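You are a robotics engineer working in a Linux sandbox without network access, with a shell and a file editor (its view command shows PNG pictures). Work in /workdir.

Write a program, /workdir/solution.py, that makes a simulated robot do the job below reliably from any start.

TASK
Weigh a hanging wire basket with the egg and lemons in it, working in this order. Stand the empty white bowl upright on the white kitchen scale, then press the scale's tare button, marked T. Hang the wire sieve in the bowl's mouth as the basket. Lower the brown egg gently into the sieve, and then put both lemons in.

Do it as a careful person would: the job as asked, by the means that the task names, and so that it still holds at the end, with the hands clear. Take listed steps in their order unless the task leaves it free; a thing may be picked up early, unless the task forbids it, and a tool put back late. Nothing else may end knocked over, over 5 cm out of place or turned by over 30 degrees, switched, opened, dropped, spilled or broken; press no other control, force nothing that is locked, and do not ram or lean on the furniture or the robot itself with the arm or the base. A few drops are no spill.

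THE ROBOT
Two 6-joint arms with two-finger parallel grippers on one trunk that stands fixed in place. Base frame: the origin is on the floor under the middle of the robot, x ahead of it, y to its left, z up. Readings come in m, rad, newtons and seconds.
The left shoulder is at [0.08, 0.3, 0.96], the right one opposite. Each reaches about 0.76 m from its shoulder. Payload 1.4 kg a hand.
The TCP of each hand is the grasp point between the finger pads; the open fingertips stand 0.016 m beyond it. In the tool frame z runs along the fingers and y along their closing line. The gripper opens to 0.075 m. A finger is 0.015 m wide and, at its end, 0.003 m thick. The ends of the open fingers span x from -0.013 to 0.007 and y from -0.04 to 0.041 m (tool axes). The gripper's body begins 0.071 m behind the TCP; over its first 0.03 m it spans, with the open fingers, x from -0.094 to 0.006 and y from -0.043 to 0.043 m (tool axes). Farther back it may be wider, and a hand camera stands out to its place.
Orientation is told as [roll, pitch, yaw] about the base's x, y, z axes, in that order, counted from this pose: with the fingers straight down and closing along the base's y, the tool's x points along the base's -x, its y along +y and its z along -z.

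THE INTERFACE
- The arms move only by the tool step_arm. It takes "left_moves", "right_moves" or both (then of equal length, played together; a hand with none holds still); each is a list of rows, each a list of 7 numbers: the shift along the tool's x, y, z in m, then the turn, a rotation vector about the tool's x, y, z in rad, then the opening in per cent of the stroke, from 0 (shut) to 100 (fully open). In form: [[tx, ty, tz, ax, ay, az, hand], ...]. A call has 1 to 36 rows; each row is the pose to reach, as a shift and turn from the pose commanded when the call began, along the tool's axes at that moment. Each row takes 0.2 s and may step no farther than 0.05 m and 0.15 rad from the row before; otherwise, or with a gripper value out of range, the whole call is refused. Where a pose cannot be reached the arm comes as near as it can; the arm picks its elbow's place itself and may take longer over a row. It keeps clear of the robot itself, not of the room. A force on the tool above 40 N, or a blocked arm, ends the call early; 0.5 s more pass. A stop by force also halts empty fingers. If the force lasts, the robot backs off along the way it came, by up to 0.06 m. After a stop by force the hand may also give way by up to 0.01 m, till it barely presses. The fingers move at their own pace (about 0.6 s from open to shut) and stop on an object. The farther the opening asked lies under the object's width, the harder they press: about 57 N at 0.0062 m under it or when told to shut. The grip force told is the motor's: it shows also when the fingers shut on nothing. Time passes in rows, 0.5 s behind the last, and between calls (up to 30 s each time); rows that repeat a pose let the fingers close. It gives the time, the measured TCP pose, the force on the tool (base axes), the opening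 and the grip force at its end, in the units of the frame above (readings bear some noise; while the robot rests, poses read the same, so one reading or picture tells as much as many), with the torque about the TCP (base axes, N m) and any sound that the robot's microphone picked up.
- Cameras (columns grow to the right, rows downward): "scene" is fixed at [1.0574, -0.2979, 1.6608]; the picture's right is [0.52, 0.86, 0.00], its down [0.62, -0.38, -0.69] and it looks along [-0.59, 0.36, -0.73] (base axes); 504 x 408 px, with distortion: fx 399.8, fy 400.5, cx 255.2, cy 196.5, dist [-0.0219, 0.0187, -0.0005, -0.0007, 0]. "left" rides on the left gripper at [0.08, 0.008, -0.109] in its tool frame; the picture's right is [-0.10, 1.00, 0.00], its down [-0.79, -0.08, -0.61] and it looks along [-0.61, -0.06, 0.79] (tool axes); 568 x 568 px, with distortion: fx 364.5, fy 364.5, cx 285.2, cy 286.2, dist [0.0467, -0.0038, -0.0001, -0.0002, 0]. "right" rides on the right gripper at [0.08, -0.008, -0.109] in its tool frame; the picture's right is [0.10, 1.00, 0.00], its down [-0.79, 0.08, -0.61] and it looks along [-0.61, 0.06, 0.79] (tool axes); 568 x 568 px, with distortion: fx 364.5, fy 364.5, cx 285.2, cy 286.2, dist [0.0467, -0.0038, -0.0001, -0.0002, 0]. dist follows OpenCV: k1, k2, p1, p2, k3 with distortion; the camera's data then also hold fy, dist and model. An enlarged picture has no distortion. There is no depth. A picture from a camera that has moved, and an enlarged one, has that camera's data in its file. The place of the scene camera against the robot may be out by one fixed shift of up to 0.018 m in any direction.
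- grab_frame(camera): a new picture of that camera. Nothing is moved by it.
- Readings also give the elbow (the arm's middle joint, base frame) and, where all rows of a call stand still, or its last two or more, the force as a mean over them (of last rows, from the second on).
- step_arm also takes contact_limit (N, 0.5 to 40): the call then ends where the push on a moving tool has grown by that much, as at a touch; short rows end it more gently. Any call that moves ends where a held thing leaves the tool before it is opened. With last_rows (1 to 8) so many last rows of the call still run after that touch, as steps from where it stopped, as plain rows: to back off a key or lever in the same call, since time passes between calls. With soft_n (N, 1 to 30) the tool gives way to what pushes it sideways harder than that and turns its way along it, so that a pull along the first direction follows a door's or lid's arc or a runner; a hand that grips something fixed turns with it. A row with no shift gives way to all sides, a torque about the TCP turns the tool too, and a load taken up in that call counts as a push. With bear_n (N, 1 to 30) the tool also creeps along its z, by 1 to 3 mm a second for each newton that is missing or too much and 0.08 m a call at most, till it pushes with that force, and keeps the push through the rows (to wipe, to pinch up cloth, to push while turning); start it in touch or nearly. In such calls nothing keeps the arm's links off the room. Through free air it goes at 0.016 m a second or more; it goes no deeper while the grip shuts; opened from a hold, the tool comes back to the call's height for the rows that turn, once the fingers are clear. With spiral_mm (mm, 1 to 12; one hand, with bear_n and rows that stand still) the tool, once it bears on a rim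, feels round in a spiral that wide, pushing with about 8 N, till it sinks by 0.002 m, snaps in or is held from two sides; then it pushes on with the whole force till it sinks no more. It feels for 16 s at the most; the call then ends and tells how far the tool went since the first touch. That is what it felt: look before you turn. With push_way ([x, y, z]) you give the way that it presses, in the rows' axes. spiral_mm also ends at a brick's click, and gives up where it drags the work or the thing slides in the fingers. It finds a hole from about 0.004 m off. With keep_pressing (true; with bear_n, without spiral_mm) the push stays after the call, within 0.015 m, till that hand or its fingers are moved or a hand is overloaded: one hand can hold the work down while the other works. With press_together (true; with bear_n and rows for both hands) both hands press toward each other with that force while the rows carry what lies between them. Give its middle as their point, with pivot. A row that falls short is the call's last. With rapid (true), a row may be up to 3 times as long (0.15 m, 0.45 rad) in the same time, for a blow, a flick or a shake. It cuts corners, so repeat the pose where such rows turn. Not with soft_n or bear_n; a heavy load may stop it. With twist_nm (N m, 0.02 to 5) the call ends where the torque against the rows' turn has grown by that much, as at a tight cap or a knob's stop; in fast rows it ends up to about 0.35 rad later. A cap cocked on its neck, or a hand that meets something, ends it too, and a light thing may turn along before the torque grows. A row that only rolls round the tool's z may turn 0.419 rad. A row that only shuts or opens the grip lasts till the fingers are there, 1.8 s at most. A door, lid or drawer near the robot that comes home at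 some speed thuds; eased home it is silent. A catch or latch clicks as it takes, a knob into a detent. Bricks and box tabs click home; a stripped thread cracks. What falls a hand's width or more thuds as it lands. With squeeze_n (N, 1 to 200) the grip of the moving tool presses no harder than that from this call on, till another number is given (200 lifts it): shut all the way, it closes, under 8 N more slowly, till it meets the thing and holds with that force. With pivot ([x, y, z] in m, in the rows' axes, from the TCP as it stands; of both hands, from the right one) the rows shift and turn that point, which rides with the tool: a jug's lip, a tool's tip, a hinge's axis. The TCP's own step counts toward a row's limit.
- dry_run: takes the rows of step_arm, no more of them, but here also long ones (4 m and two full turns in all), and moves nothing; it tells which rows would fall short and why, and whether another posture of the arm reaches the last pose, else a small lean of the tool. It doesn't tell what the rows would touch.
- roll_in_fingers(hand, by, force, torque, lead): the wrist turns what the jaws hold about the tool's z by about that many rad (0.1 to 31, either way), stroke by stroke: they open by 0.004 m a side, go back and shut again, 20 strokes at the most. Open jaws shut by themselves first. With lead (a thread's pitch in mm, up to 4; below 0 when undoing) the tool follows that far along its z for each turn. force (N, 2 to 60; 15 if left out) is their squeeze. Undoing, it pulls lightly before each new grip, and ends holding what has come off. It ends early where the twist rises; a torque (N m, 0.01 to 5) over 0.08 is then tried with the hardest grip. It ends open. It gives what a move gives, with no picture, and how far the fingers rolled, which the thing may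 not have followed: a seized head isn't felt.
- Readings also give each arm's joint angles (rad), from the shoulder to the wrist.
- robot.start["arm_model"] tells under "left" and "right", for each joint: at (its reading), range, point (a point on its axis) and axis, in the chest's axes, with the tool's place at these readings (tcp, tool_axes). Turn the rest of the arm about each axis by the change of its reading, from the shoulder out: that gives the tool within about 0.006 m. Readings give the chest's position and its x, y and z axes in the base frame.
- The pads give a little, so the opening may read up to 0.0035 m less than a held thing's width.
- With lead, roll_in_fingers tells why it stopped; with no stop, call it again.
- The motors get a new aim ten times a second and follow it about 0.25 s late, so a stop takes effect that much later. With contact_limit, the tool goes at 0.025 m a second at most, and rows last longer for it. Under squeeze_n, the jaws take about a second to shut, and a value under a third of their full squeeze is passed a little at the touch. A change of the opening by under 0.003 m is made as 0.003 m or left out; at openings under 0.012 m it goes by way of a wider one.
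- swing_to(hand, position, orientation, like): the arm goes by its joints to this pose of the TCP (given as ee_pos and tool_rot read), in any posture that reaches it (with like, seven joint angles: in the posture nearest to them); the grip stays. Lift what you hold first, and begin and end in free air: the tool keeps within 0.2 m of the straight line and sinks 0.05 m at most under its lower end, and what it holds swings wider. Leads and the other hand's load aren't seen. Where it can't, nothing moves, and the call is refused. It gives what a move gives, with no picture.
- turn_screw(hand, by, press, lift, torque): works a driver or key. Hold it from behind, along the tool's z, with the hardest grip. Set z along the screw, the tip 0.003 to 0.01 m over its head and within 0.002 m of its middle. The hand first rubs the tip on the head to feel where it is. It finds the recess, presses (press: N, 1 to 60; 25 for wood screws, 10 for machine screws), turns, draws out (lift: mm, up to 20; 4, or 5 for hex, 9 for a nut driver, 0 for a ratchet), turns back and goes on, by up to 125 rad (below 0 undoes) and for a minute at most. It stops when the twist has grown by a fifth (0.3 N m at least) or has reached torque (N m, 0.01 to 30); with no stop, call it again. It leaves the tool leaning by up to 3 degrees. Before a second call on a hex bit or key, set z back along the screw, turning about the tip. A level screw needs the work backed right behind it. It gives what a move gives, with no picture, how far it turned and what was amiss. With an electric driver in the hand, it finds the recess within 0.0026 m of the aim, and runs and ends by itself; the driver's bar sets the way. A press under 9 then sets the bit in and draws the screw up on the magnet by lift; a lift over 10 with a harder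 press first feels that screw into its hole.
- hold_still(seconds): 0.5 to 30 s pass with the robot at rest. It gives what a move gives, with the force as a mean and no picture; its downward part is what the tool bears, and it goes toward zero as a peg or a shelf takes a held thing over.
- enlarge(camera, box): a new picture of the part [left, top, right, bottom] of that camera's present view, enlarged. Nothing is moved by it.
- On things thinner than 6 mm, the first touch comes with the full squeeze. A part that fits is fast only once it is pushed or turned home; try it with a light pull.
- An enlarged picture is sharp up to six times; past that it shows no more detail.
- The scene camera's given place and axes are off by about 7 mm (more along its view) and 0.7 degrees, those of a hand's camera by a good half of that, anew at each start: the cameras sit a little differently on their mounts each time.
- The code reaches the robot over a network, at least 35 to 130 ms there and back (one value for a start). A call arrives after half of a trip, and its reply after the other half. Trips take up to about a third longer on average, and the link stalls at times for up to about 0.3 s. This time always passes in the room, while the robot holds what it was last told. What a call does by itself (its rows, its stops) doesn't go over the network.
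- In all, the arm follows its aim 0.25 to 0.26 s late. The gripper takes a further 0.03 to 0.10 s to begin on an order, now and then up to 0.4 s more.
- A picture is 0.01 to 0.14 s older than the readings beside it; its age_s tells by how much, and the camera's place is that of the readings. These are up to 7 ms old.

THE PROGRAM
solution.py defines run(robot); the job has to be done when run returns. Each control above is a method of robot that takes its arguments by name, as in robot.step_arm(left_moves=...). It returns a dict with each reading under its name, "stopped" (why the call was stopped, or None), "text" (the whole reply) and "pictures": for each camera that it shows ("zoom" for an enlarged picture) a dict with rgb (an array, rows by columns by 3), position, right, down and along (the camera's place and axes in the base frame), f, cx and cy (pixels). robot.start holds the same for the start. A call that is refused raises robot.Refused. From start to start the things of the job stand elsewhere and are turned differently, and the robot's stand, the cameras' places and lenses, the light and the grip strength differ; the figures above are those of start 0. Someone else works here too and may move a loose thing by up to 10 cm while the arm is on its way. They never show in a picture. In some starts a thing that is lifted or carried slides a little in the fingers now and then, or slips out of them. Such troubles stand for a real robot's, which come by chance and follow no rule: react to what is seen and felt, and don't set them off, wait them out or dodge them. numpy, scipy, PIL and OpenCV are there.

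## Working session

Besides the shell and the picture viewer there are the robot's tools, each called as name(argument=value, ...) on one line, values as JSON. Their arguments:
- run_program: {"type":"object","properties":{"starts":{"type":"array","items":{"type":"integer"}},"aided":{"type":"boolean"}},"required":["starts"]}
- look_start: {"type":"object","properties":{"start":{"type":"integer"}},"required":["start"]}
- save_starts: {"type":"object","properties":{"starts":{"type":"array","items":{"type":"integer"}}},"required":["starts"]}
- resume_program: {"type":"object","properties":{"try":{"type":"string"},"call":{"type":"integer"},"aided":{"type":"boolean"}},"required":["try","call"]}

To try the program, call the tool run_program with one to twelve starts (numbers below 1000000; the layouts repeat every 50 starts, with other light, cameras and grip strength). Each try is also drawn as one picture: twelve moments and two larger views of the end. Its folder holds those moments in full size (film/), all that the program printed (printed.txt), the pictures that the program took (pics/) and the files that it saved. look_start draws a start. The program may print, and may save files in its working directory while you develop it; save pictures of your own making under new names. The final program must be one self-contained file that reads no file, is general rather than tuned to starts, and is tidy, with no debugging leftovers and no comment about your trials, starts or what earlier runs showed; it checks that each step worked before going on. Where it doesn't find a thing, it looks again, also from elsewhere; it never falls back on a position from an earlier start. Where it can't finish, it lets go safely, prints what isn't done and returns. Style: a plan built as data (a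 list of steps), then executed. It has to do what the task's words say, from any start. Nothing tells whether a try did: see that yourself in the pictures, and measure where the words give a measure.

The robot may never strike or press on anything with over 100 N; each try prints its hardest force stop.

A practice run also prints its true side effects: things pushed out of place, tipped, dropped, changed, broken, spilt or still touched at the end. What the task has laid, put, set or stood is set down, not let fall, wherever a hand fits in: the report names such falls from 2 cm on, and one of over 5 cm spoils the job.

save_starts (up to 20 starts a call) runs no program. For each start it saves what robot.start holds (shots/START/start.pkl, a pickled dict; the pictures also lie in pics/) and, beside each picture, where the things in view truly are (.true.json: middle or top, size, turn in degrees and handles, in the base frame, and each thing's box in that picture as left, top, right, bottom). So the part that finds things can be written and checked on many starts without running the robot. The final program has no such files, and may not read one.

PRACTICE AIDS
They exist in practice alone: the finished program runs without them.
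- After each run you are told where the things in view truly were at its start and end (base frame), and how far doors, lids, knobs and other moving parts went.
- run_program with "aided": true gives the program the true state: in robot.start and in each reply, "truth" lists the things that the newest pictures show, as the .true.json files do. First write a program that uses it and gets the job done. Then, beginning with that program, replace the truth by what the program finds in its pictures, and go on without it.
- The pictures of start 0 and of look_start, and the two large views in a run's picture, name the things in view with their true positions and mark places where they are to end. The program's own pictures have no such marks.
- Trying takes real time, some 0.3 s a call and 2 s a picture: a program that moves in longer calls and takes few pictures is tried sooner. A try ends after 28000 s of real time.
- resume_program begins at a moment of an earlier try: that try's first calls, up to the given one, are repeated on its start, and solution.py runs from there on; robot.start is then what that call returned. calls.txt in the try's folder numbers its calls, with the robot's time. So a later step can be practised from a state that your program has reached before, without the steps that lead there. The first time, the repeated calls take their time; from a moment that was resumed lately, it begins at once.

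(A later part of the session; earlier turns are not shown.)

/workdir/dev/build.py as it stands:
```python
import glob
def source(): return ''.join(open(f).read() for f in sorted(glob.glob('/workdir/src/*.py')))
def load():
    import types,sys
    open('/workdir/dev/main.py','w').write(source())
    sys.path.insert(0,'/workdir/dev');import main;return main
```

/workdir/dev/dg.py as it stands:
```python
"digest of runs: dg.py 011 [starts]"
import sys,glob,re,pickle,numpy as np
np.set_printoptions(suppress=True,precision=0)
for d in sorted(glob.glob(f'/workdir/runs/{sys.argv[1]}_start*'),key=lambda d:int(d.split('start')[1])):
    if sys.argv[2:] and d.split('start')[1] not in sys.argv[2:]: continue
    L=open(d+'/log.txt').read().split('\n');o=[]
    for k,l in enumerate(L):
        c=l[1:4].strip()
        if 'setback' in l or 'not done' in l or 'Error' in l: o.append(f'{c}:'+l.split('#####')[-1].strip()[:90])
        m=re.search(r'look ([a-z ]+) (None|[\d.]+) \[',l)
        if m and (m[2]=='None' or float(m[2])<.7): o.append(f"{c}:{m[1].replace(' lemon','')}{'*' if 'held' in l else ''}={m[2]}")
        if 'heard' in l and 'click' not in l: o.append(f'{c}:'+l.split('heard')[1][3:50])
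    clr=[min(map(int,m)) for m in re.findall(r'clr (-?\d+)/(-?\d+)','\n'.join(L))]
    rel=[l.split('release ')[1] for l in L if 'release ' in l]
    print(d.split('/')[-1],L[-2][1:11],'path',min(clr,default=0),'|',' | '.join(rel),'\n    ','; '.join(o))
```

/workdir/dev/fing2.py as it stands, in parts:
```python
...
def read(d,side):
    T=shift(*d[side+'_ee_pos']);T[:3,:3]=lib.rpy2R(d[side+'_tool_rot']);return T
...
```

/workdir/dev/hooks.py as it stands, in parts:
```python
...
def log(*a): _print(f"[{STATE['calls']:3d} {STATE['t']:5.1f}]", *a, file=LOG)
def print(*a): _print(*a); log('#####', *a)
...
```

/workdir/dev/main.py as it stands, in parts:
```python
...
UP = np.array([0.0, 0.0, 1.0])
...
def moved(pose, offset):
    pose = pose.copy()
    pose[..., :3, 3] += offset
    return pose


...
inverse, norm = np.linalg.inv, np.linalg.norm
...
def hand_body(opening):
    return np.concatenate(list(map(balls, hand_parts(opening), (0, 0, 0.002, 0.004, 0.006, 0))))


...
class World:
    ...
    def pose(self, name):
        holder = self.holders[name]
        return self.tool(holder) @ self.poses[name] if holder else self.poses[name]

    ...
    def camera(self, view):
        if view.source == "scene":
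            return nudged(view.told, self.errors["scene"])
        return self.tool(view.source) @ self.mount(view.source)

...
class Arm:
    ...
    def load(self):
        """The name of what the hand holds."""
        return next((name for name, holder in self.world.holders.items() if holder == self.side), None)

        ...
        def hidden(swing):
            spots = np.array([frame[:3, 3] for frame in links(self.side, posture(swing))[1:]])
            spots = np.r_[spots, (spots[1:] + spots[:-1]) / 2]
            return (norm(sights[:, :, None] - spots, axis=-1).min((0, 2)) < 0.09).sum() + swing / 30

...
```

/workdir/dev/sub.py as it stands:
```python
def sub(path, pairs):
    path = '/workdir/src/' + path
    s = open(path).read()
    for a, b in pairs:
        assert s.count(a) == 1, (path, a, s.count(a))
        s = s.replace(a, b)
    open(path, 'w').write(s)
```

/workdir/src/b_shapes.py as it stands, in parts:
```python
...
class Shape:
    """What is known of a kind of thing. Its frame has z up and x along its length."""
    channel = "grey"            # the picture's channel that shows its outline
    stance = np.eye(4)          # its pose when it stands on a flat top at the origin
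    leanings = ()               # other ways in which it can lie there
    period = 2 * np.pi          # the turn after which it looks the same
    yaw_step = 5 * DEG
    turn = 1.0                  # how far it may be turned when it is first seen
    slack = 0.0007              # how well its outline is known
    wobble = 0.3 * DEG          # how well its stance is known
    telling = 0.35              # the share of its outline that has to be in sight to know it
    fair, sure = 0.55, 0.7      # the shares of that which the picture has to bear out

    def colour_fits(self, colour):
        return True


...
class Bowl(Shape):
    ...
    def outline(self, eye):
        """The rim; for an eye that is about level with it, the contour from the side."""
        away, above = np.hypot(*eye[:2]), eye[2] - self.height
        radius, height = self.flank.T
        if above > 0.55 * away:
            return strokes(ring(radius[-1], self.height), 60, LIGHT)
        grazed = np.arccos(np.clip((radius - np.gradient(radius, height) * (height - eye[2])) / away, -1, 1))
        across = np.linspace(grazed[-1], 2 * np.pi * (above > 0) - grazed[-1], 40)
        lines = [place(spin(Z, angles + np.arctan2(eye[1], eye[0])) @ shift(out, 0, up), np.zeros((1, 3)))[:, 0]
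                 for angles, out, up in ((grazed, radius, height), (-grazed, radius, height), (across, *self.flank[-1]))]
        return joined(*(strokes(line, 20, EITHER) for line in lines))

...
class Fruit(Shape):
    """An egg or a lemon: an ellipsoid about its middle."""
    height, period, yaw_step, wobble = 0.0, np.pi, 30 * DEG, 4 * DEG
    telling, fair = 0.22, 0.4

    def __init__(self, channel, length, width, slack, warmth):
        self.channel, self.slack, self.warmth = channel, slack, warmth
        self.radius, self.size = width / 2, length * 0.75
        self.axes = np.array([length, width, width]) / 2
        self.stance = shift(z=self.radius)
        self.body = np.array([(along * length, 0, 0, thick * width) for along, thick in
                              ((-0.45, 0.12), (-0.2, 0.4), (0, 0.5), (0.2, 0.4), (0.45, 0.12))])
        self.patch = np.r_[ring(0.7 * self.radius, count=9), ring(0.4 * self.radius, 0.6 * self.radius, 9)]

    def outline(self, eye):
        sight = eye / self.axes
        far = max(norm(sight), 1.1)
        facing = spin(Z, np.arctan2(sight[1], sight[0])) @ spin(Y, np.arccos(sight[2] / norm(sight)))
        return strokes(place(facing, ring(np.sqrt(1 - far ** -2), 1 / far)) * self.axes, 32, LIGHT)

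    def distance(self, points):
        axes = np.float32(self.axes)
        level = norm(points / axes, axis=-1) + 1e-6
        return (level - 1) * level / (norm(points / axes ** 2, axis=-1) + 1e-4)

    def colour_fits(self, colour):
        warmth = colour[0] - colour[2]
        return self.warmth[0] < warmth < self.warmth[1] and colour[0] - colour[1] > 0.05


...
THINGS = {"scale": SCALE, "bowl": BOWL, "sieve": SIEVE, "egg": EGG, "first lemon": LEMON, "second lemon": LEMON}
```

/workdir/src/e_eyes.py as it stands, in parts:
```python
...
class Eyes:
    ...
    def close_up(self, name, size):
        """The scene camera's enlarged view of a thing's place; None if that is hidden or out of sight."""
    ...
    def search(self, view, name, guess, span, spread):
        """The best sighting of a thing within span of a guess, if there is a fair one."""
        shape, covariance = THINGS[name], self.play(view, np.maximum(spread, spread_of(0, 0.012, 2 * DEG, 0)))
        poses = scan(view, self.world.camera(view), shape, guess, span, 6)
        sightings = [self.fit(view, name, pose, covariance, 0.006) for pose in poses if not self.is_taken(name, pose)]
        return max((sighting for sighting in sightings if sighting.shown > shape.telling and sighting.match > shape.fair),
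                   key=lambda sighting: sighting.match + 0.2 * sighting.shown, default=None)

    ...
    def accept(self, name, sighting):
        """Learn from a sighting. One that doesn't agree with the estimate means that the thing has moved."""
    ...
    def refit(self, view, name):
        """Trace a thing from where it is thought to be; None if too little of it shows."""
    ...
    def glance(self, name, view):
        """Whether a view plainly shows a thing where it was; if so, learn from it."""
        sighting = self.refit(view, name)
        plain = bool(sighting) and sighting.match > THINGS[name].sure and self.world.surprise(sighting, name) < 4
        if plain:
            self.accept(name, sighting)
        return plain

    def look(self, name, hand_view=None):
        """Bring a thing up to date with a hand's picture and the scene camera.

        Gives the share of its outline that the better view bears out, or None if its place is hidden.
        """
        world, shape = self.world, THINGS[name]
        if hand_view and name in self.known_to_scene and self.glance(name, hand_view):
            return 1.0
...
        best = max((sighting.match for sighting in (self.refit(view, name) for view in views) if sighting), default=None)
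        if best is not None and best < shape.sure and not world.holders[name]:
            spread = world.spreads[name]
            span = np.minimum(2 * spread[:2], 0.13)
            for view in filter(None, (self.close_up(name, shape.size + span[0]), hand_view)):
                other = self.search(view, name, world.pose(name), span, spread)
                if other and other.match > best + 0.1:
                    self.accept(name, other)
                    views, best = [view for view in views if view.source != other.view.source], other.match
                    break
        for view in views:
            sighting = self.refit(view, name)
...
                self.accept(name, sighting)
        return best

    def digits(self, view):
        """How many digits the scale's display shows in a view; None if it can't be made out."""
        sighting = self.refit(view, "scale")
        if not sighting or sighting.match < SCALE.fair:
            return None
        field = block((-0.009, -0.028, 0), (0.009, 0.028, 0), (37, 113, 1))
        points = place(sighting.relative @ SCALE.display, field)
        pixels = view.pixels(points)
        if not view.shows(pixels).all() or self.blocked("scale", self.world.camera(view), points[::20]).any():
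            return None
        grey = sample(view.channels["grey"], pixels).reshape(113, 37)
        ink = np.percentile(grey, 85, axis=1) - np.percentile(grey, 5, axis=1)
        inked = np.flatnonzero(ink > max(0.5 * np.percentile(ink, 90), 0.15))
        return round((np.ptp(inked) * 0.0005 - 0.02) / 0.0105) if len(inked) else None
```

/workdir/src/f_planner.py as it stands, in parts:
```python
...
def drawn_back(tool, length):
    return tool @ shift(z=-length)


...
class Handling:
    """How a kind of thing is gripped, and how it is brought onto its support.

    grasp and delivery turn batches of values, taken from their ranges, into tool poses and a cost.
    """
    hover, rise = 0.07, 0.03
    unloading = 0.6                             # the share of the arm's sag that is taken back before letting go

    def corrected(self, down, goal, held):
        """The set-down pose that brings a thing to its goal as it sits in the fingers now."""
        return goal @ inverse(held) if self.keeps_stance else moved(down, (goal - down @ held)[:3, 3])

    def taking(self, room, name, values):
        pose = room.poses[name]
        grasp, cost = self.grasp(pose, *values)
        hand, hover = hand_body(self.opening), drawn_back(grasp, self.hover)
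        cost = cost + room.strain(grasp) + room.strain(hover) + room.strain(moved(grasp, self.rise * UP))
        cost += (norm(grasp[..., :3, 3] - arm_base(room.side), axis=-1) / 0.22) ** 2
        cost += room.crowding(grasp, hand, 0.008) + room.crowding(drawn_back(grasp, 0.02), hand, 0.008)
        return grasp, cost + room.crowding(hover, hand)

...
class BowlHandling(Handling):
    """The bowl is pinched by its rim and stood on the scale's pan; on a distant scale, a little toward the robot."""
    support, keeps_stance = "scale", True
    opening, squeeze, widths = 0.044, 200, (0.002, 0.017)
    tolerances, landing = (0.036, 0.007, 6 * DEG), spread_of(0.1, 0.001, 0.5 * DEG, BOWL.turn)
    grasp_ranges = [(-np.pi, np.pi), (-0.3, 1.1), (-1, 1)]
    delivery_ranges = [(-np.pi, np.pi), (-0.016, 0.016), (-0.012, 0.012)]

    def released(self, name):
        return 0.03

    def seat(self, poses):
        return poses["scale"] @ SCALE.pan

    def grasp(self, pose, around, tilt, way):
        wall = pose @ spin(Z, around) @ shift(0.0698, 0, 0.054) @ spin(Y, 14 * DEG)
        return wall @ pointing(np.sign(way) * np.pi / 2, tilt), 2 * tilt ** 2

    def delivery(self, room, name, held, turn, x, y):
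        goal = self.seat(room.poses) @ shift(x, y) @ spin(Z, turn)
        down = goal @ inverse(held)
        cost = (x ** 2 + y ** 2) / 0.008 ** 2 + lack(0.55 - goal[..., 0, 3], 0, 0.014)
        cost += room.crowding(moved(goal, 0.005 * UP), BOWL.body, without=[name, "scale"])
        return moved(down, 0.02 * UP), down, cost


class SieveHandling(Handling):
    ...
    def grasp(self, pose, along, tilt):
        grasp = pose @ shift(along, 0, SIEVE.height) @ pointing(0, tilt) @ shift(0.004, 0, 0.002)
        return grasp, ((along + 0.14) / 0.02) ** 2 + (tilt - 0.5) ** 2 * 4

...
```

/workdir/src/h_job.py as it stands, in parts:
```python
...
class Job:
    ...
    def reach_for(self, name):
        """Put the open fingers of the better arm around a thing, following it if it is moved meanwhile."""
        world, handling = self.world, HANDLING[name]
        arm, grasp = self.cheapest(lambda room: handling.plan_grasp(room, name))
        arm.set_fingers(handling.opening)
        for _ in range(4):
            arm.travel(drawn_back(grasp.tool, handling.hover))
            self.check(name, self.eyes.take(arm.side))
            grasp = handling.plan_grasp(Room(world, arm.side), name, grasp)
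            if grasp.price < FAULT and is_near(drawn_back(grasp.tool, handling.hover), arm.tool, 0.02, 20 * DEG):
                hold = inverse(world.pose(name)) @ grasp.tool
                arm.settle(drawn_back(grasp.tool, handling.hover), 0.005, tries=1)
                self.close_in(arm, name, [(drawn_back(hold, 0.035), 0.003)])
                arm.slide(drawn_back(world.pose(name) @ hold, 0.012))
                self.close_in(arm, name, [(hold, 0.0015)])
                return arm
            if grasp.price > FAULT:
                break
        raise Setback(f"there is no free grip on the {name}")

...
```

View /workdir/view/a.png

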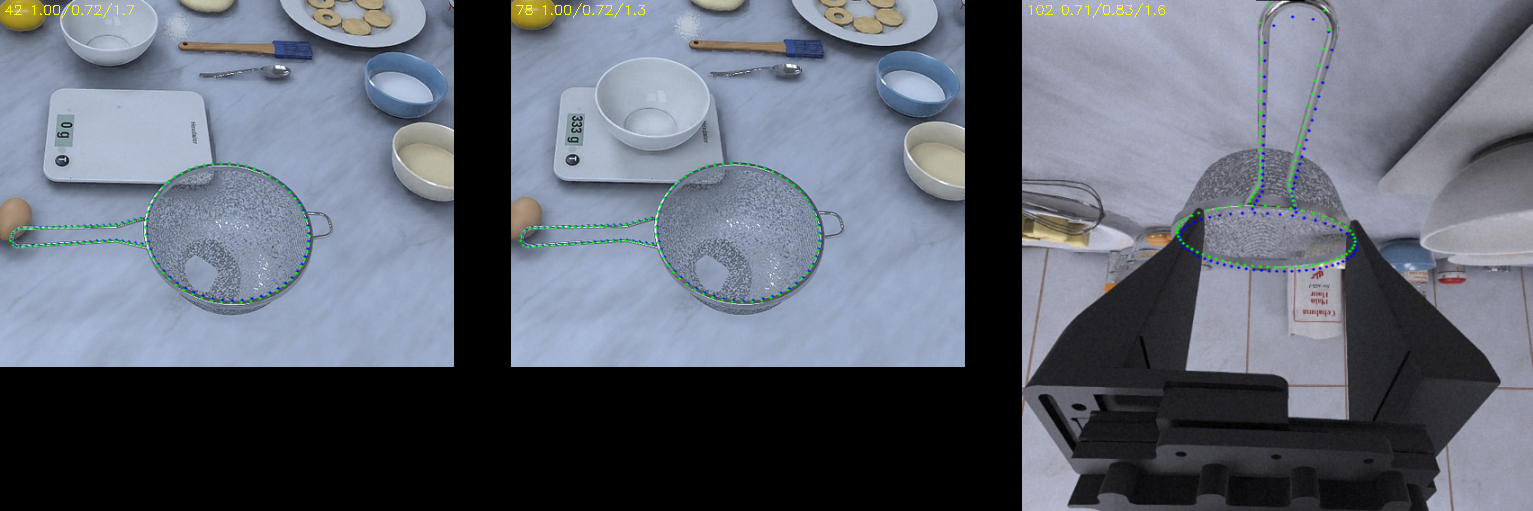

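```bash
cd /workdir; python3 - <<'E'
exec(open('/workdir/dev/sub.py').read())
s=open('src/e_eyes.py').read()
a=s.index('    def look(self'); b=s.index('    def digits')
s=s[:a]+'''    def is_steep(self, view, name):
        """Whether a view looks down on a thing enough to tell from its outline where it stands."""
        eye = (inverse(self.world.pose(name)) @ self.world.camera(view))[:3, 3]
        return eye[2] - THINGS[name].height > THINGS[name].steep * np.hypot(*eye[:2])

    def look(self, name, hand_view=None):
        """Bring a thing up to date with a hand's picture and the scene camera.

        Gives the share of its outline that the better view bears out, or None if its place is hidden.
        """
        world, shape = self.world, THINGS[name]
        steep_view = hand_view if hand_view and self.is_steep(hand_view, name) else None
        if steep_view and name in self.known_to_scene and self.glance(name, steep_view):
            return 1.0
        views = list(filter(None, (self.close_up(name, 1.15 * shape.size), hand_view)))
        sightings = list(filter(None, (self.refit(view, name) for view in views)))
        best = max((sighting.match for sighting in sightings), default=None)
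        trusted = max((sighting.match for sighting in sightings if self.is_steep(sighting.view, name)), default=best)
        if sightings and trusted < shape.sure and not world.holders[name]:
            spread = world.spreads[name]
            span = np.minimum(2 * spread[:2], 0.13)
            for view in filter(None, (self.close_up(name, shape.size + span[0]), steep_view)):
                other = self.search(view, name, world.pose(name), span, spread)
                if other and other.match > trusted + 0.1:
                    self.accept(name, other)
                    views, best = [view for view in views if view.source != other.view.source], other.match
                    break
        for view in views:
            sighting = self.refit(view, name)
            if sighting and sighting.match > max(shape.fair, (best or 0) - 0.25):
                self.accept(name, sighting)
        return best

'''+s[b:]
open('src/e_eyes.py','w').write(s)
sub('b_shapes.py', [('''    fair, sure = 0.55, 0.7      # the shares of that which the picture has to bear out
''','''    fair, sure = 0.55, 0.7      # the shares of that which the picture has to bear out
    steep = 0.55                # seen at a lower slope, its outline can be mistaken
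'''),
('''    telling, fair = 0.22, 0.4
''','''    telling, fair, steep = 0.22, 0.4, 0.0
'''),
('if above > 0.55 * away:','if above > self.steep * away:')])
sub('f_planner.py', [('''    hover, rise = 0.07, 0.03
''','''    perch, rise = 0.0, 0.03
'''),
('''    def corrected(self''','''    def hover(self, grasp):
        """Where the hand stops to look before it goes in."""
        return moved(drawn_back(grasp, 0.07), self.perch * UP)

    def corrected(self'''),
('hand_body(self.opening), drawn_back(grasp, self.hover)','hand_body(self.opening), self.hover(grasp)'),
('''    opening, squeeze, widths = 0.044, 200, (0.002, 0.017)
''','''    opening, squeeze, widths, perch = 0.044, 200, (0.002, 0.017), 0.07
''')])
s=open('src/h_job.py').read()
s=s.replace('drawn_back(grasp.tool, handling.hover)','handling.hover(grasp.tool)')
open('src/h_job.py','w').write(s)
E
dev/mk.sh; grep -n "hover" src/h_job.py; cat dev/t_plan.py | head -40
```

```text
1778 solution.py
133:            arm.travel(handling.hover(grasp.tool))
136:            if grasp.price < FAULT and is_near(handling.hover(grasp.tool), arm.tool, 0.02, 20 * DEG):
138:                arm.settle(handling.hover(grasp.tool), 0.005, tries=1)
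import build;M=build.load()
from main import *
import pickle,lib,json,time,glob,tt,sys
from multiprocessing import Pool
np.set_printoptions(suppress=True,linewidth=170,precision=0)
def one(s):
    d=pickle.load(open(f'/workdir/shots/{s}/start.pkl','rb'))
    T=tt.true_poses(json.load(open(glob.glob(f'/workdir/shots/{s}/pics/*scene.true.json')[0]))['things'])
    if len(T)<6: return f'{s} incomplete'
    W=World(d);out=f"{s:2d} {T['scale'][:2,3]*100}";tm=0
    for n in T:W.put(n,T[n],np.ones(6)*.001)
    for n,h in HANDLING.items():
        t=time.time();P={side:h.plan_grasp(Room(W,side),n) for side in SIDES};side=min(P,key=lambda k:P[k][1]);g=P[side][0]
        park=np.array([45*DEG*SIDES[side],-0.45,1.55,1.4,0,0]);room=Room(W,side)
        def clr(q,hand,held=None):
            Q=tool_at(side,q)[8:-8];c=room.clearance(Q,hand).min()
            return f'{min(c,room.clearance(Q@held,THINGS[n].body).min() if held is not None else 1)*1e3:.0f}'
        try: c1=clr(room.path(park,joints_for(side,drawn_back(g,h.hover))[0],hand_body(h.opening)),hand_body(h.opening))
        except Setback: c1='XX'
        held=inverse(g)@W.pose(n);W.origins[n]=W.pose(n);W.holders[n]=side;room=Room(W,side)
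        over,down,c,_=h.plan_delivery(room,n,held);goal=down@held
        try: c2=clr(room.path(joints_for(side,moved(g,.024*UP))[0],joints_for(side,over)[0],hand_body(.03),(held,THINGS[n])),hand_body(.03),held)
        except Setback: c2='XX'
        tm=max(tm,time.time()-t);W.holders[n]=None;sup=W.pose(h.support);rel=(goal-sup)[:3,3]*1e3
        out+=f" | {side[0]} {P[side].price:.0f} t{180-np.degrees(tilt_of(g)):.0f}>{180-np.degrees(tilt_of(down)):.0f} p{c1}/{c2}"
        if not h.keeps_stance:
            out+=f" r{np.hypot(*rel[:2]):.0f} z{rel[2]:.0f} c{room.clearance(down,hand_body(h.released(n)))*1e3:.0f}"
            goal=shift(*goal[:3,3])@spin(Z,yaw_of(goal))
            if n!='second lemon': goal[2,3]=sup[2,3]+THINGS[n].radius+.005;goal[:2,3]=sup[:2,3]+rel[:2]*1e-3*min(1,28/np.hypot(*rel[:2]))
        if n=='sieve': goal=goal@shift(.005)@spin(Y,-3*DEG)
        W.poses[n]=goal
    return out+f' {tm:.0f}s'
if __name__=='__main__':
    for l in Pool(2).imap(one,map(int,sys.argv[1:])): print(l,flush=True)
```

```bash
cd /workdir; sed -i 's/drawn_back(g,h.hover)/h.hover(g)/' dev/t_plan.py
```

```text
(no output)
```

run_program(starts=[5,8,11,12,13,14,15,16], aided=true)

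```text
start 5: the program ran to its end; ended at 399 s after 253 calls; force stops 0; side effects: none; picture: runs/013_start5/film.png
truly, at the start (base frame, m): cereal bowl middle [0.599, 0.146, 0.934], turned -2.0 degrees; kitchen scale pan top [0.628, -0.04, 0.918], turned -90.0 degrees; kitchen scale tare button middle [0.524, -0.095, 0.919], slid to -0.0 (shut 0.0, open 0.002); sieve middle [0.65, -0.24, 0.946], turned -180.0 degrees; egg middle [0.47, -0.19, 0.92], turned -22.0 degrees; lemon middle [0.451, 0.136, 0.928]; lemon middle [0.446, 0.297, 0.929]; top baking unit drawer middle [0.634, -0.388, 0.771], slid to 0.0 (shut 0.0, open 0.475); glass mixing bowl middle [0.55, -0.56, 0.959], turned -90.0 degrees; kitchen scale middle [0.61, -0.04, 0.909], turned -90.0 degrees; second baking unit drawer middle [0.634, -0.388, 0.629], slid to 0.0 (shut 0.0, open 0.475); right baking cupboard door middle [0.436, 0.134, 0.506], turned to 0.0 degrees (shut 0.0, open 108.0)
truly, at the end (base frame, m): cereal bowl middle [0.615, -0.041, 0.952], turned 13.0 degrees; kitchen scale tare button middle [0.524, -0.095, 0.919], slid to -0.0 (shut 0.0, open 0.002); sieve middle [0.55, -0.046, 1.009], turned -176.0 degrees; egg middle [0.642, -0.029, 0.983], turned -113.0 degrees; lemon middle [0.615, -0.07, 0.989]; lemon middle [0.584, -0.018, 0.998]; glass mixing bowl middle [0.55, -0.56, 0.959], turned -90.0 degrees
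truly, parts that move: kitchen scale tare button slides from 0 (shut) to 2 (open) mm: -0 at the start, -0 to 2 on the way, -0 at the end; top baking unit drawer slides from 0 (shut) to 475 (open) mm: 0 at the start, 0 to 0 on the way, 0 at the end; second baking unit drawer slides from 0 (shut) to 475 (open) mm: 0 at the start, 0 to 0 on the way, 0 at the end; right baking cupboard door turns from 0 (shut) to 108 (open) degrees: 0 at the start, 0 to 0 on the way, 0 at the end
bring the empty hands above the things
find the things
stand the bowl on the scale
press the tare button
hang the sieve in the bowl
lower the egg into the sieve
put the first lemon in
put the second lemon in
draw back and look the result over
all done

start 8: the program ran to its end; ended at 418 s after 240 calls; force stops 0; side effects: none; picture: runs/013_start8/film.png
truly, at the start (base frame, m): cereal bowl middle [0.58, 0.16, 0.934], turned -180.0 degrees; kitchen scale pan top [0.578, -0.04, 0.918], turned -90.0 degrees; kitchen scale tare button middle [0.474, -0.095, 0.919], slid to -0.0 (shut 0.0, open 0.002); sieve middle [0.6, -0.24, 0.946], turned -180.0 degrees; egg middle [0.42, -0.19, 0.92], turned -22.0 degrees; lemon middle [0.432, 0.104, 0.928]; lemon middle [0.445, 0.299, 0.929]; top baking unit drawer middle [0.584, -0.388, 0.771], slid to 0.0 (shut 0.0, open 0.475); glass mixing bowl middle [0.5, -0.56, 0.959], turned -90.0 degrees; kitchen scale middle [0.56, -0.04, 0.909], turned -90.0 degrees; second baking unit drawer middle [0.584, -0.388, 0.629], slid to 0.0 (shut 0.0, open 0.475); biscuit dough middle [0.7, 0.3, 0.912]; right baking cupboard door middle [0.386, 0.134, 0.506], turned to 0.0 degrees (shut 0.0, open 108.0)
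truly, at the end (base frame, m): cereal bowl middle [0.573, -0.043, 0.952], turned 179.0 degrees; kitchen scale pan top [0.578, -0.04, 0.918], turned -90.0 degrees; kitchen scale tare button middle [0.474, -0.095, 0.919], slid to -0.0 (shut 0.0, open 0.002); sieve middle [0.507, -0.046, 1.01], turned -178.0 degrees; egg middle [0.606, -0.031, 0.984], turned -70.0 degrees; lemon middle [0.554, -0.021, 0.991]; lemon middle [0.587, -0.075, 0.994]; glass mixing bowl middle [0.5, -0.56, 0.959], turned -90.0 degrees; top baking unit drawer middle [0.584, -0.388, 0.771], slid to 0.0 (shut 0.0, open 0.475)
truly, parts that move: kitchen scale tare button slides from 0 (shut) to 2 (open) mm: -0 at the start, -0 to 1.1 on the way, -0 at the end; top baking unit drawer slides from 0 (shut) to 475 (open) mm: 0 at the start, 0 to 0 on the way, 0 at the end; second baking unit drawer slides from 0 (shut) to 475 (open) mm: 0 at the start, 0 to 0 on the way, 0 at the end; right baking cupboard door turns from 0 (shut) to 108 (open) degrees: 0 at the start, 0 to 0 on the way, 0 at the end
bring the empty hands above the things
find the things
stand the bowl on the scale
press the tare button
hang the sieve in the bowl
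lower the egg into the sieve
put the first lemon in
put the second lemon in
draw back and look the result over
all done

start 11: the program ran to its end; ended at 402 s after 226 calls; force stops 0; side effects: none; picture: runs/013_start11/film.png
truly, at the start (base frame, m): cereal bowl middle [0.53, 0.16, 0.934], turned -180.0 degrees; kitchen scale pan top [0.528, -0.04, 0.918], turned -90.0 degrees; kitchen scale tare button middle [0.424, -0.095, 0.919], slid to -0.0 (shut 0.0, open 0.002); sieve middle [0.55, -0.24, 0.946], turned -180.0 degrees; egg middle [0.37, -0.19, 0.92], turned -22.0 degrees; lemon middle [0.39, 0.111, 0.928]; lemon middle [0.339, 0.224, 0.929]; glass mixing bowl middle [0.45, -0.56, 0.959], turned -90.0 degrees; biscuit dough middle [0.65, 0.3, 0.912]; top baking unit drawer middle [0.534, -0.388, 0.771], slid to 0.0 (shut 0.0, open 0.475); kitchen scale middle [0.51, -0.04, 0.909], turned -90.0 degrees; whisk middle [0.639, -0.552, 0.922], turned 62.0 degrees
truly, at the end (base frame, m): cereal bowl middle [0.53, -0.046, 0.952], turned 156.0 degrees; kitchen scale pan top [0.528, -0.04, 0.918], turned -90.0 degrees; kitchen scale tare button middle [0.424, -0.095, 0.919], slid to -0.0 (shut 0.0, open 0.002); sieve middle [0.464, -0.045, 1.007], turned 179.0 degrees; egg middle [0.545, -0.018, 0.982], turned -63.0 degrees; lemon middle [0.53, -0.074, 0.991]; lemon middle [0.495, -0.028, 1.0]; glass mixing bowl middle [0.45, -0.56, 0.959], turned -90.0 degrees; biscuit dough middle [0.65, 0.3, 0.912]; whisk middle [0.639, -0.552, 0.922], turned 62.0 degrees
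truly, parts that move: kitchen scale tare button slides from 0 (shut) to 2 (open) mm: -0 at the start, -0 to 2 on the way, -0 at the end; top baking unit drawer slides from 0 (shut) to 475 (open) mm: 0 at the start, 0 to 0 on the way, 0 at the end; right baking cupboard door turns from 0 (shut) to 108 (open) degrees: 0 at the start, 0 to 0 on the way, 0 at the end
find the things
stand the bowl on the scale
press the tare button
hang the sieve in the bowl
lower the egg into the sieve
put the first lemon in
put the second lemon in
draw back and look the result over
all done

start 12: the program ran to its end; ended at 427 s after 240 calls; force stops 0; side effects: none; picture: runs/013_start12/film.png
truly, at the start (base frame, m): cereal bowl middle [0.63, 0.21, 0.934], turned -180.0 degrees; kitchen scale pan top [0.628, 0.01, 0.918], turned -90.0 degrees; kitchen scale tare button middle [0.524, -0.045, 0.919], slid to -0.0 (shut 0.0, open 0.002); sieve middle [0.65, -0.19, 0.946], turned -180.0 degrees; egg middle [0.47, -0.14, 0.92], turned -22.0 degrees; lemon middle [0.433, 0.117, 0.928]; lemon middle [0.476, 0.27, 0.929]; glass mixing bowl middle [0.55, -0.51, 0.959], turned -90.0 degrees; top baking unit drawer middle [0.634, -0.338, 0.771], slid to 0.0 (shut 0.0, open 0.475); second baking unit drawer middle [0.634, -0.338, 0.629], slid to 0.0 (shut 0.0, open 0.475); right baking cupboard door middle [0.436, 0.184, 0.506], turned to 0.0 degrees (shut 0.0, open 108.0); kitchen scale middle [0.61, 0.01, 0.909], turned -90.0 degrees; biscuit dough middle [0.75, 0.35, 0.912]
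truly, at the end (base frame, m): cereal bowl middle [0.613, 0.008, 0.952], turned 144.0 degrees; kitchen scale tare button middle [0.524, -0.045, 0.919], slid to -0.0 (shut 0.0, open 0.002); sieve middle [0.548, 0.0, 1.009], turned -174.0 degrees; egg middle [0.647, 0.012, 0.982], turned -20.0 degrees; lemon middle [0.611, 0.045, 0.997]; lemon middle [0.611, -0.024, 0.991]; glass mixing bowl middle [0.55, -0.51, 0.959], turned -90.0 degrees
truly, parts that move: kitchen scale tare button slides from 0 (shut) to 2 (open) mm: -0 at the start, -0 to 2 on the way, -0 at the end; top baking unit drawer slides from 0 (shut) to 475 (open) mm: 0 at the start, 0 to 0 on the way, 0 at the end; second baking unit drawer slides from 0 (shut) to 475 (open) mm: 0 at the start, 0 to 0 on the way, 0 at the end; right baking cupboard door turns from 0 (shut) to 108 (open) degrees: 0 at the start, 0 to 0 on the way, 0 at the end
bring the empty hands above the things
find the things
stand the bowl on the scale
press the tare button
hang the sieve in the bowl
lower the egg into the sieve
put the first lemon in
put the second lemon in
draw back and look the result over
all done

start 13: the program ran to its end; ended at 379 s after 231 calls; force stops 0; side effects: none; picture: runs/013_start13/film.png
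truly, at the start (base frame, m): cereal bowl middle [0.53, 0.11, 0.934], turned -180.0 degrees; kitchen scale pan top [0.528, -0.09, 0.918], turned -90.0 degrees; kitchen scale tare button middle [0.424, -0.145, 0.919], slid to -0.0 (shut 0.0, open 0.002); sieve middle [0.55, -0.29, 0.946], turned -180.0 degrees; egg middle [0.37, -0.24, 0.92], turned -22.0 degrees; lemon middle [0.39, 0.166, 0.928]; lemon middle [0.389, 0.287, 0.929]; glass mixing bowl middle [0.45, -0.61, 0.959], turned -90.0 degrees; biscuit dough middle [0.65, 0.25, 0.912]; top baking unit drawer middle [0.534, -0.438, 0.771], slid to 0.0 (shut 0.0, open 0.475); unbaked ring biscuit middle [0.645, 0.54, 0.906], turned -67.0 degrees; whisk middle [0.639, -0.602, 0.922], turned 62.0 degrees
truly, at the end (base frame, m): cereal bowl middle [0.53, -0.093, 0.952], turned -180.0 degrees; kitchen scale tare button middle [0.424, -0.145, 0.919], slid to -0.0 (shut 0.0, open 0.002); sieve middle [0.465, -0.093, 1.008], turned 179.0 degrees; egg middle [0.557, -0.069, 0.983], turned -103.0 degrees; lemon middle [0.55, -0.119, 0.993]; lemon middle [0.509, -0.067, 0.999]; glass mixing bowl middle [0.45, -0.61, 0.959], turned -90.0 degrees; kitchen scale middle [0.51, -0.09, 0.909], turned -90.0 degrees; top baking unit drawer middle [0.534, -0.438, 0.771], slid to 0.0 (shut 0.0, open 0.475); biscuit dough middle [0.65, 0.25, 0.912]; unbaked ring biscuit middle [0.645, 0.54, 0.906], turned -67.0 degrees
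truly, parts that move: kitchen scale tare button slides from 0 (shut) to 2 (open) mm: -0 at the start, -0 to 1.2 on the way, -0 at the end; top baking unit drawer slides from 0 (shut) to 475 (open) mm: 0 at the start, 0 to 0 on the way, 0 at the end
find the things
stand the bowl on the scale
press the tare button
hang the sieve in the bowl
lower the egg into the sieve
put the first lemon in
put the second lemon in
draw back and look the result over
all done

start 14: the program ran to its end; ended at 412 s after 238 calls; force stops 0; side effects: none; picture: runs/013_start14/film.png
truly, at the start (base frame, m): cereal bowl middle [0.58, 0.16, 0.934], turned -180.0 degrees; kitchen scale pan top [0.578, -0.04, 0.918], turned -90.0 degrees; kitchen scale tare button middle [0.474, -0.095, 0.919], slid to -0.0 (shut 0.0, open 0.002); sieve middle [0.6, -0.24, 0.946], turned -180.0 degrees; egg middle [0.42, -0.19, 0.92], turned -22.0 degrees; lemon middle [0.438, 0.102, 0.928]; lemon middle [0.523, 0.277, 0.929]; top baking unit drawer middle [0.584, -0.388, 0.771], slid to 0.0 (shut 0.0, open 0.475); glass mixing bowl middle [0.5, -0.56, 0.959], turned -90.0 degrees; kitchen scale middle [0.56, -0.04, 0.909], turned -90.0 degrees; second baking unit drawer middle [0.584, -0.388, 0.629], slid to 0.0 (shut 0.0, open 0.475); biscuit dough middle [0.7, 0.3, 0.912]; right baking cupboard door middle [0.386, 0.134, 0.506], turned to 0.0 degrees (shut 0.0, open 108.0)
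truly, at the end (base frame, m): cereal bowl middle [0.571, -0.041, 0.952], turned 179.0 degrees; kitchen scale tare button middle [0.474, -0.095, 0.919], slid to -0.0 (shut 0.0, open 0.002); sieve middle [0.506, -0.043, 1.01], turned -178.0 degrees; egg middle [0.599, -0.025, 0.983], turned -72.0 degrees; lemon middle [0.577, -0.068, 0.989]; lemon middle [0.554, -0.009, 1.003]; glass mixing bowl middle [0.5, -0.56, 0.959], turned -90.0 degrees; top baking unit drawer middle [0.584, -0.388, 0.771], slid to 0.0 (shut 0.0, open 0.475)
truly, parts that move: kitchen scale tare button slides from 0 (shut) to 2 (open) mm: -0 at the start, -0 to 2 on the way, -0 at the end; top baking unit drawer slides from 0 (shut) to 475 (open) mm: 0 at the start, 0 to 0 on the way, 0 at the end; second baking unit drawer slides from 0 (shut) to 475 (open) mm: 0 at the start, 0 to 0 on the way, 0 at the end; right baking cupboard door turns from 0 (shut) to 108 (open) degrees: 0 at the start, 0 to 0 on the way, 0 at the end
bring the empty hands above the things
find the things
stand the bowl on the scale
press the tare button
hang the sieve in the bowl
lower the egg into the sieve
put the first lemon in
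put the second lemon in
draw back and look the result over
all done

start 15: the program ran to its end; ended at 415 s after 243 calls; force stops 0; side effects: none; picture: runs/013_start15/film.png
truly, at the start (base frame, m): cereal bowl middle [0.58, 0.11, 0.934], turned -180.0 degrees; kitchen scale pan top [0.578, -0.09, 0.918], turned -90.0 degrees; kitchen scale tare button middle [0.474, -0.145, 0.919], slid to -0.0 (shut 0.0, open 0.002); sieve middle [0.6, -0.29, 0.946], turned -180.0 degrees; egg middle [0.42, -0.24, 0.92], turned -22.0 degrees; lemon middle [0.429, 0.147, 0.928]; lemon middle [0.481, 0.25, 0.929]; top baking unit drawer middle [0.584, -0.438, 0.771], slid to 0.0 (shut 0.0, open 0.475); kitchen scale middle [0.56, -0.09, 0.909], turned -90.0 degrees; glass mixing bowl middle [0.5, -0.61, 0.959], turned -90.0 degrees; biscuit dough middle [0.7, 0.25, 0.912]; second baking unit drawer middle [0.584, -0.438, 0.629], slid to 0.0 (shut 0.0, open 0.475); right baking cupboard door middle [0.386, 0.084, 0.506], turned to 0.0 degrees (shut 0.0, open 108.0)
truly, at the end (base frame, m): cereal bowl middle [0.569, -0.089, 0.952], turned 133.0 degrees; kitchen scale pan top [0.578, -0.09, 0.918], turned -90.0 degrees; kitchen scale tare button middle [0.474, -0.145, 0.919], slid to -0.0 (shut 0.0, open 0.002); sieve middle [0.504, -0.093, 1.01], turned -177.0 degrees; egg middle [0.602, -0.072, 0.984], turned -32.0 degrees; lemon middle [0.567, -0.119, 0.989]; lemon middle [0.556, -0.064, 1.0]; glass mixing bowl middle [0.5, -0.61, 0.959], turned -90.0 degrees; kitchen scale middle [0.56, -0.09, 0.909], turned -90.0 degrees; top baking unit drawer middle [0.584, -0.438, 0.771], slid to 0.0 (shut 0.0, open 0.475)
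truly, parts that move: kitchen scale tare button slides from 0 (shut) to 2 (open) mm: -0 at the start, -0 to 2 on the way, -0 at the end; top baking unit drawer slides from 0 (shut) to 475 (open) mm: 0 at the start, 0 to 0 on the way, 0 at the end; second baking unit drawer slides from 0 (shut) to 475 (open) mm: 0 at the start, 0 to 0 on the way, 0 at the end; right baking cupboard door turns from 0 (shut) to 108 (open) degrees: 0 at the start, 0 to 0 on the way, 0 at the end
bring the empty hands above the things
find the things
stand the bowl on the scale
press the tare button
hang the sieve in the bowl
lower the egg into the sieve
put the first lemon in
put the second lemon in
draw back and look the result over
all done

start 16: the program ran to its end; ended at 417 s after 248 calls; force stops 0; side effects: none; picture: runs/013_start16/film.png
truly, at the start (base frame, m): cereal bowl middle [0.602, 0.235, 0.934], turned 90.0 degrees; kitchen scale pan top [0.628, 0.01, 0.918], turned -90.0 degrees; kitchen scale tare button middle [0.524, -0.045, 0.919], slid to -0.0 (shut 0.0, open 0.002); sieve middle [0.65, -0.19, 0.946], turned -180.0 degrees; egg middle [0.47, -0.14, 0.92], turned -22.0 degrees; lemon middle [0.425, 0.058, 0.928]; lemon middle [0.463, 0.296, 0.929]; glass mixing bowl middle [0.55, -0.51, 0.959], turned -90.0 degrees; top baking unit drawer middle [0.634, -0.338, 0.771], slid to 0.0 (shut 0.0, open 0.475); second baking unit drawer middle [0.634, -0.338, 0.629], slid to 0.0 (shut 0.0, open 0.475); right baking cupboard door middle [0.436, 0.184, 0.506], turned to 0.0 degrees (shut 0.0, open 108.0); kitchen scale middle [0.61, 0.01, 0.909], turned -90.0 degrees
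truly, at the end (base frame, m): cereal bowl middle [0.614, 0.007, 0.952], turned 46.0 degrees; kitchen scale pan top [0.628, 0.01, 0.918], turned -90.0 degrees; kitchen scale tare button middle [0.524, -0.045, 0.919], slid to -0.0 (shut 0.0, open 0.002); sieve middle [0.55, -0.007, 1.009], turned -167.0 degrees; egg middle [0.641, 0.024, 0.983], turned -38.0 degrees; lemon middle [0.616, -0.024, 0.99]; lemon middle [0.578, 0.025, 0.998]; glass mixing bowl middle [0.55, -0.51, 0.959], turned -90.0 degrees
truly, parts that move: kitchen scale tare button slides from 0 (shut) to 2 (open) mm: -0 at the start, -0 to 0.7 on the way, -0 at the end; top baking unit drawer slides from 0 (shut) to 475 (open) mm: 0 at the start, 0 to 0 on the way, 0 at the end; second baking unit drawer slides from 0 (shut) to 475 (open) mm: 0 at the start, 0 to 0 on the way, 0 at the end; right baking cupboard door turns from 0 (shut) to 108 (open) degrees: 0 at the start, 0 to 0 on the way, 0 at the end
bring the empty hands above the things
find the things
stand the bowl on the scale
press the tare button
hang the sieve in the bowl
lower the egg into the sieve
put the first lemon in
put the second lemon in
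draw back and look the result over
all done
```

```bash
cd /workdir; python3 dev/dg.py 013; cat > dev/events.py <<'E'
"events.py RUN : true displacements of things at rest, and in-hand shifts"
import sys,glob,pickle,numpy as np,re
np.set_printoptions(suppress=True,precision=0)
for d in sorted(glob.glob(f'/workdir/runs/{sys.argv[1]}_start*'),key=lambda d:int(d.split('start')[1])):
    S=pickle.load(open(d+'/shots.pkl','rb'));last={};o=[]
    for s in S:
        for t in s['truth'] or []:
            n=t['name']
            if n not in('cereal bowl','sieve','egg','lemon','kitchen scale'):continue
            p=np.array(t['centre']);k=n
            if n=='lemon':
                c=[k for k in last if k.startswith('lemon')]
                k=min(c,key=lambda k:np.linalg.norm(last[k]-p)) if len(c)==2 else f'lemon{len(c)}'
            if k in last and abs(p[2]-last[k][2])<.003 and p[2]<.948 and np.linalg.norm(p-last[k])>.012 and np.linalg.norm(p-last[k])<.11:o.append(f"{s['call']}:{n} {(p-last[k])*1e3}")
            last[k]=p
    H={}
    for l in open(d+'/log.txt'):
        m=re.search(r'look ([a-z ]+) .* held \[(.*?)\] \[(.*?)\]',l)
        if m:H.setdefault(m[1],[]).append([float(x) for x in m[2].split()])
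    print(d.split('/')[-1],o,{n[:3]:round(float(np.linalg.norm(np.ptp(h,axis=0))),1) for n,h in H.items()})
E
python3 dev/events.py 012; python3 dev/events.py 013
```

```text
013_start5 252 398.4] path 18 | bow d2,0 c34 | sie d3,-2 c19 | egg d13,-6 c5 | fir d20,-39 c6 | sec d10,-36 c6 
     201:first*=None; 248:second=0.56
013_start8 239 417.8] path 16 | bow d2,-0 c34 | sie d1,-1 c54 | egg d13,-10 c10 | fir d6,-10 c7 | sec d1,-28 c6 
     160:egg*=None; 218:second*=0.69; 220:second*=0.5; 226:second*=None
013_start11 225 401.0] path 20 | bow d3,-0 c30 | sie d5,6 c-7 | egg d7,-8 c9 | fir d16,-19 c6 | sec d27,-30 c3 
     105:sieve*=0.29
013_start12 239 424.4] path 15 | bow d3,-0 c33 | sie d3,0 c73 | egg d8,-12 c5 | fir d22,-31 c8 | sec d15,-35 c3 
     156:egg*=None
013_start13 230 378.3] path 18 | bow d2,-0 c33 | sie d2,0 c35 | egg d9,-5 c8 | fir d6,-17 c6 | sec d16,-28 c7 
     
013_start14 237 411.6] path 23 | bow d1,-0 c34 | sie d1,-2 c38 | egg d10,-7 c8 | fir d2,-30 c8 | sec d8,-38 c5 
     160:egg*=None; 186:first*=0.5; 191:first*=None; 224:second*=0.62
013_start15 242 414.9] path 15 | bow d3,-0 c40 | sie d3,1 c41 | egg d4,-2 c5 | fir d6,-26 c8 | sec d4,-36 c6 
     159:egg*=None
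013_start16 247 416.3] path 18 | bow d3,-0 c31 | sie d2,-2 c74 | egg d10,-13 c7 | fir d24,-29 c8 | sec d14,-34 c8 
     137:egg=None; 226:second*=0.67; 228:second*=0.53
012_start2 [] {'bow': 5.0, 'sie': 4.2, 'egg': 1.2, 'fir': 0.8, 'sec': 1.6}
012_start4 [] {'bow': 0.0, 'sie': 9.7, 'egg': 0.9, 'fir': 2.4, 'sec': 1.3}
012_start5 [] {}
012_start6 [] {'bow': 3.6, 'sie': 3.8, 'egg': 0.9, 'fir': 1.1, 'sec': 2.5}
012_start7 [] {'bow': 2.7, 'sie': 1.6, 'egg': 0.8, 'fir': 3.6, 'sec': 1.4}
012_start8 [] {}
012_start9 ['40:cereal bowl [-57. -26.   0.]'] {'bow': 2.7, 'sie': 2.0, 'egg': 1.2, 'fir': 1.2, 'sec': 3.4}
012_start10 ['32:cereal bowl [-55.  -8.   0.]'] {'bow': 2.6, 'sie': 3.3, 'egg': 2.5, 'fir': 3.8, 'sec': 3.3}
013_start5 [] {'bow': 1.6, 'sie': 1.6, 'egg': 0.7, 'fir': 2.0, 'sec': 1.8}
013_start8 [] {'bow': 3.3, 'sie': 1.8, 'egg': 1.1, 'fir': 1.7, 'sec': 0.1}
013_start11 [] {'bow': 1.6, 'sie': 19.5, 'egg': 1.9, 'fir': 1.6, 'sec': 2.9}
013_start12 [] {'bow': 1.6, 'sie': 2.8, 'egg': 0.5, 'fir': 3.8, 'sec': 3.2}
013_start13 [] {'bow': 1.4, 'sie': 3.2, 'egg': 1.7, 'fir': 2.1, 'sec': 2.3}
013_start14 [] {'bow': 3.6, 'sie': 2.4, 'egg': 1.2, 'fir': 1.3, 'sec': 1.7}
013_start15 [] {'bow': 6.3, 'sie': 2.1, 'egg': 1.3, 'fir': 1.9, 'sec': 2.5}
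013_start16 [] {'bow': 1.7, 'sie': 3.9, 'egg': 1.4, 'fir': 3.3, 'sec': 5.3}
```

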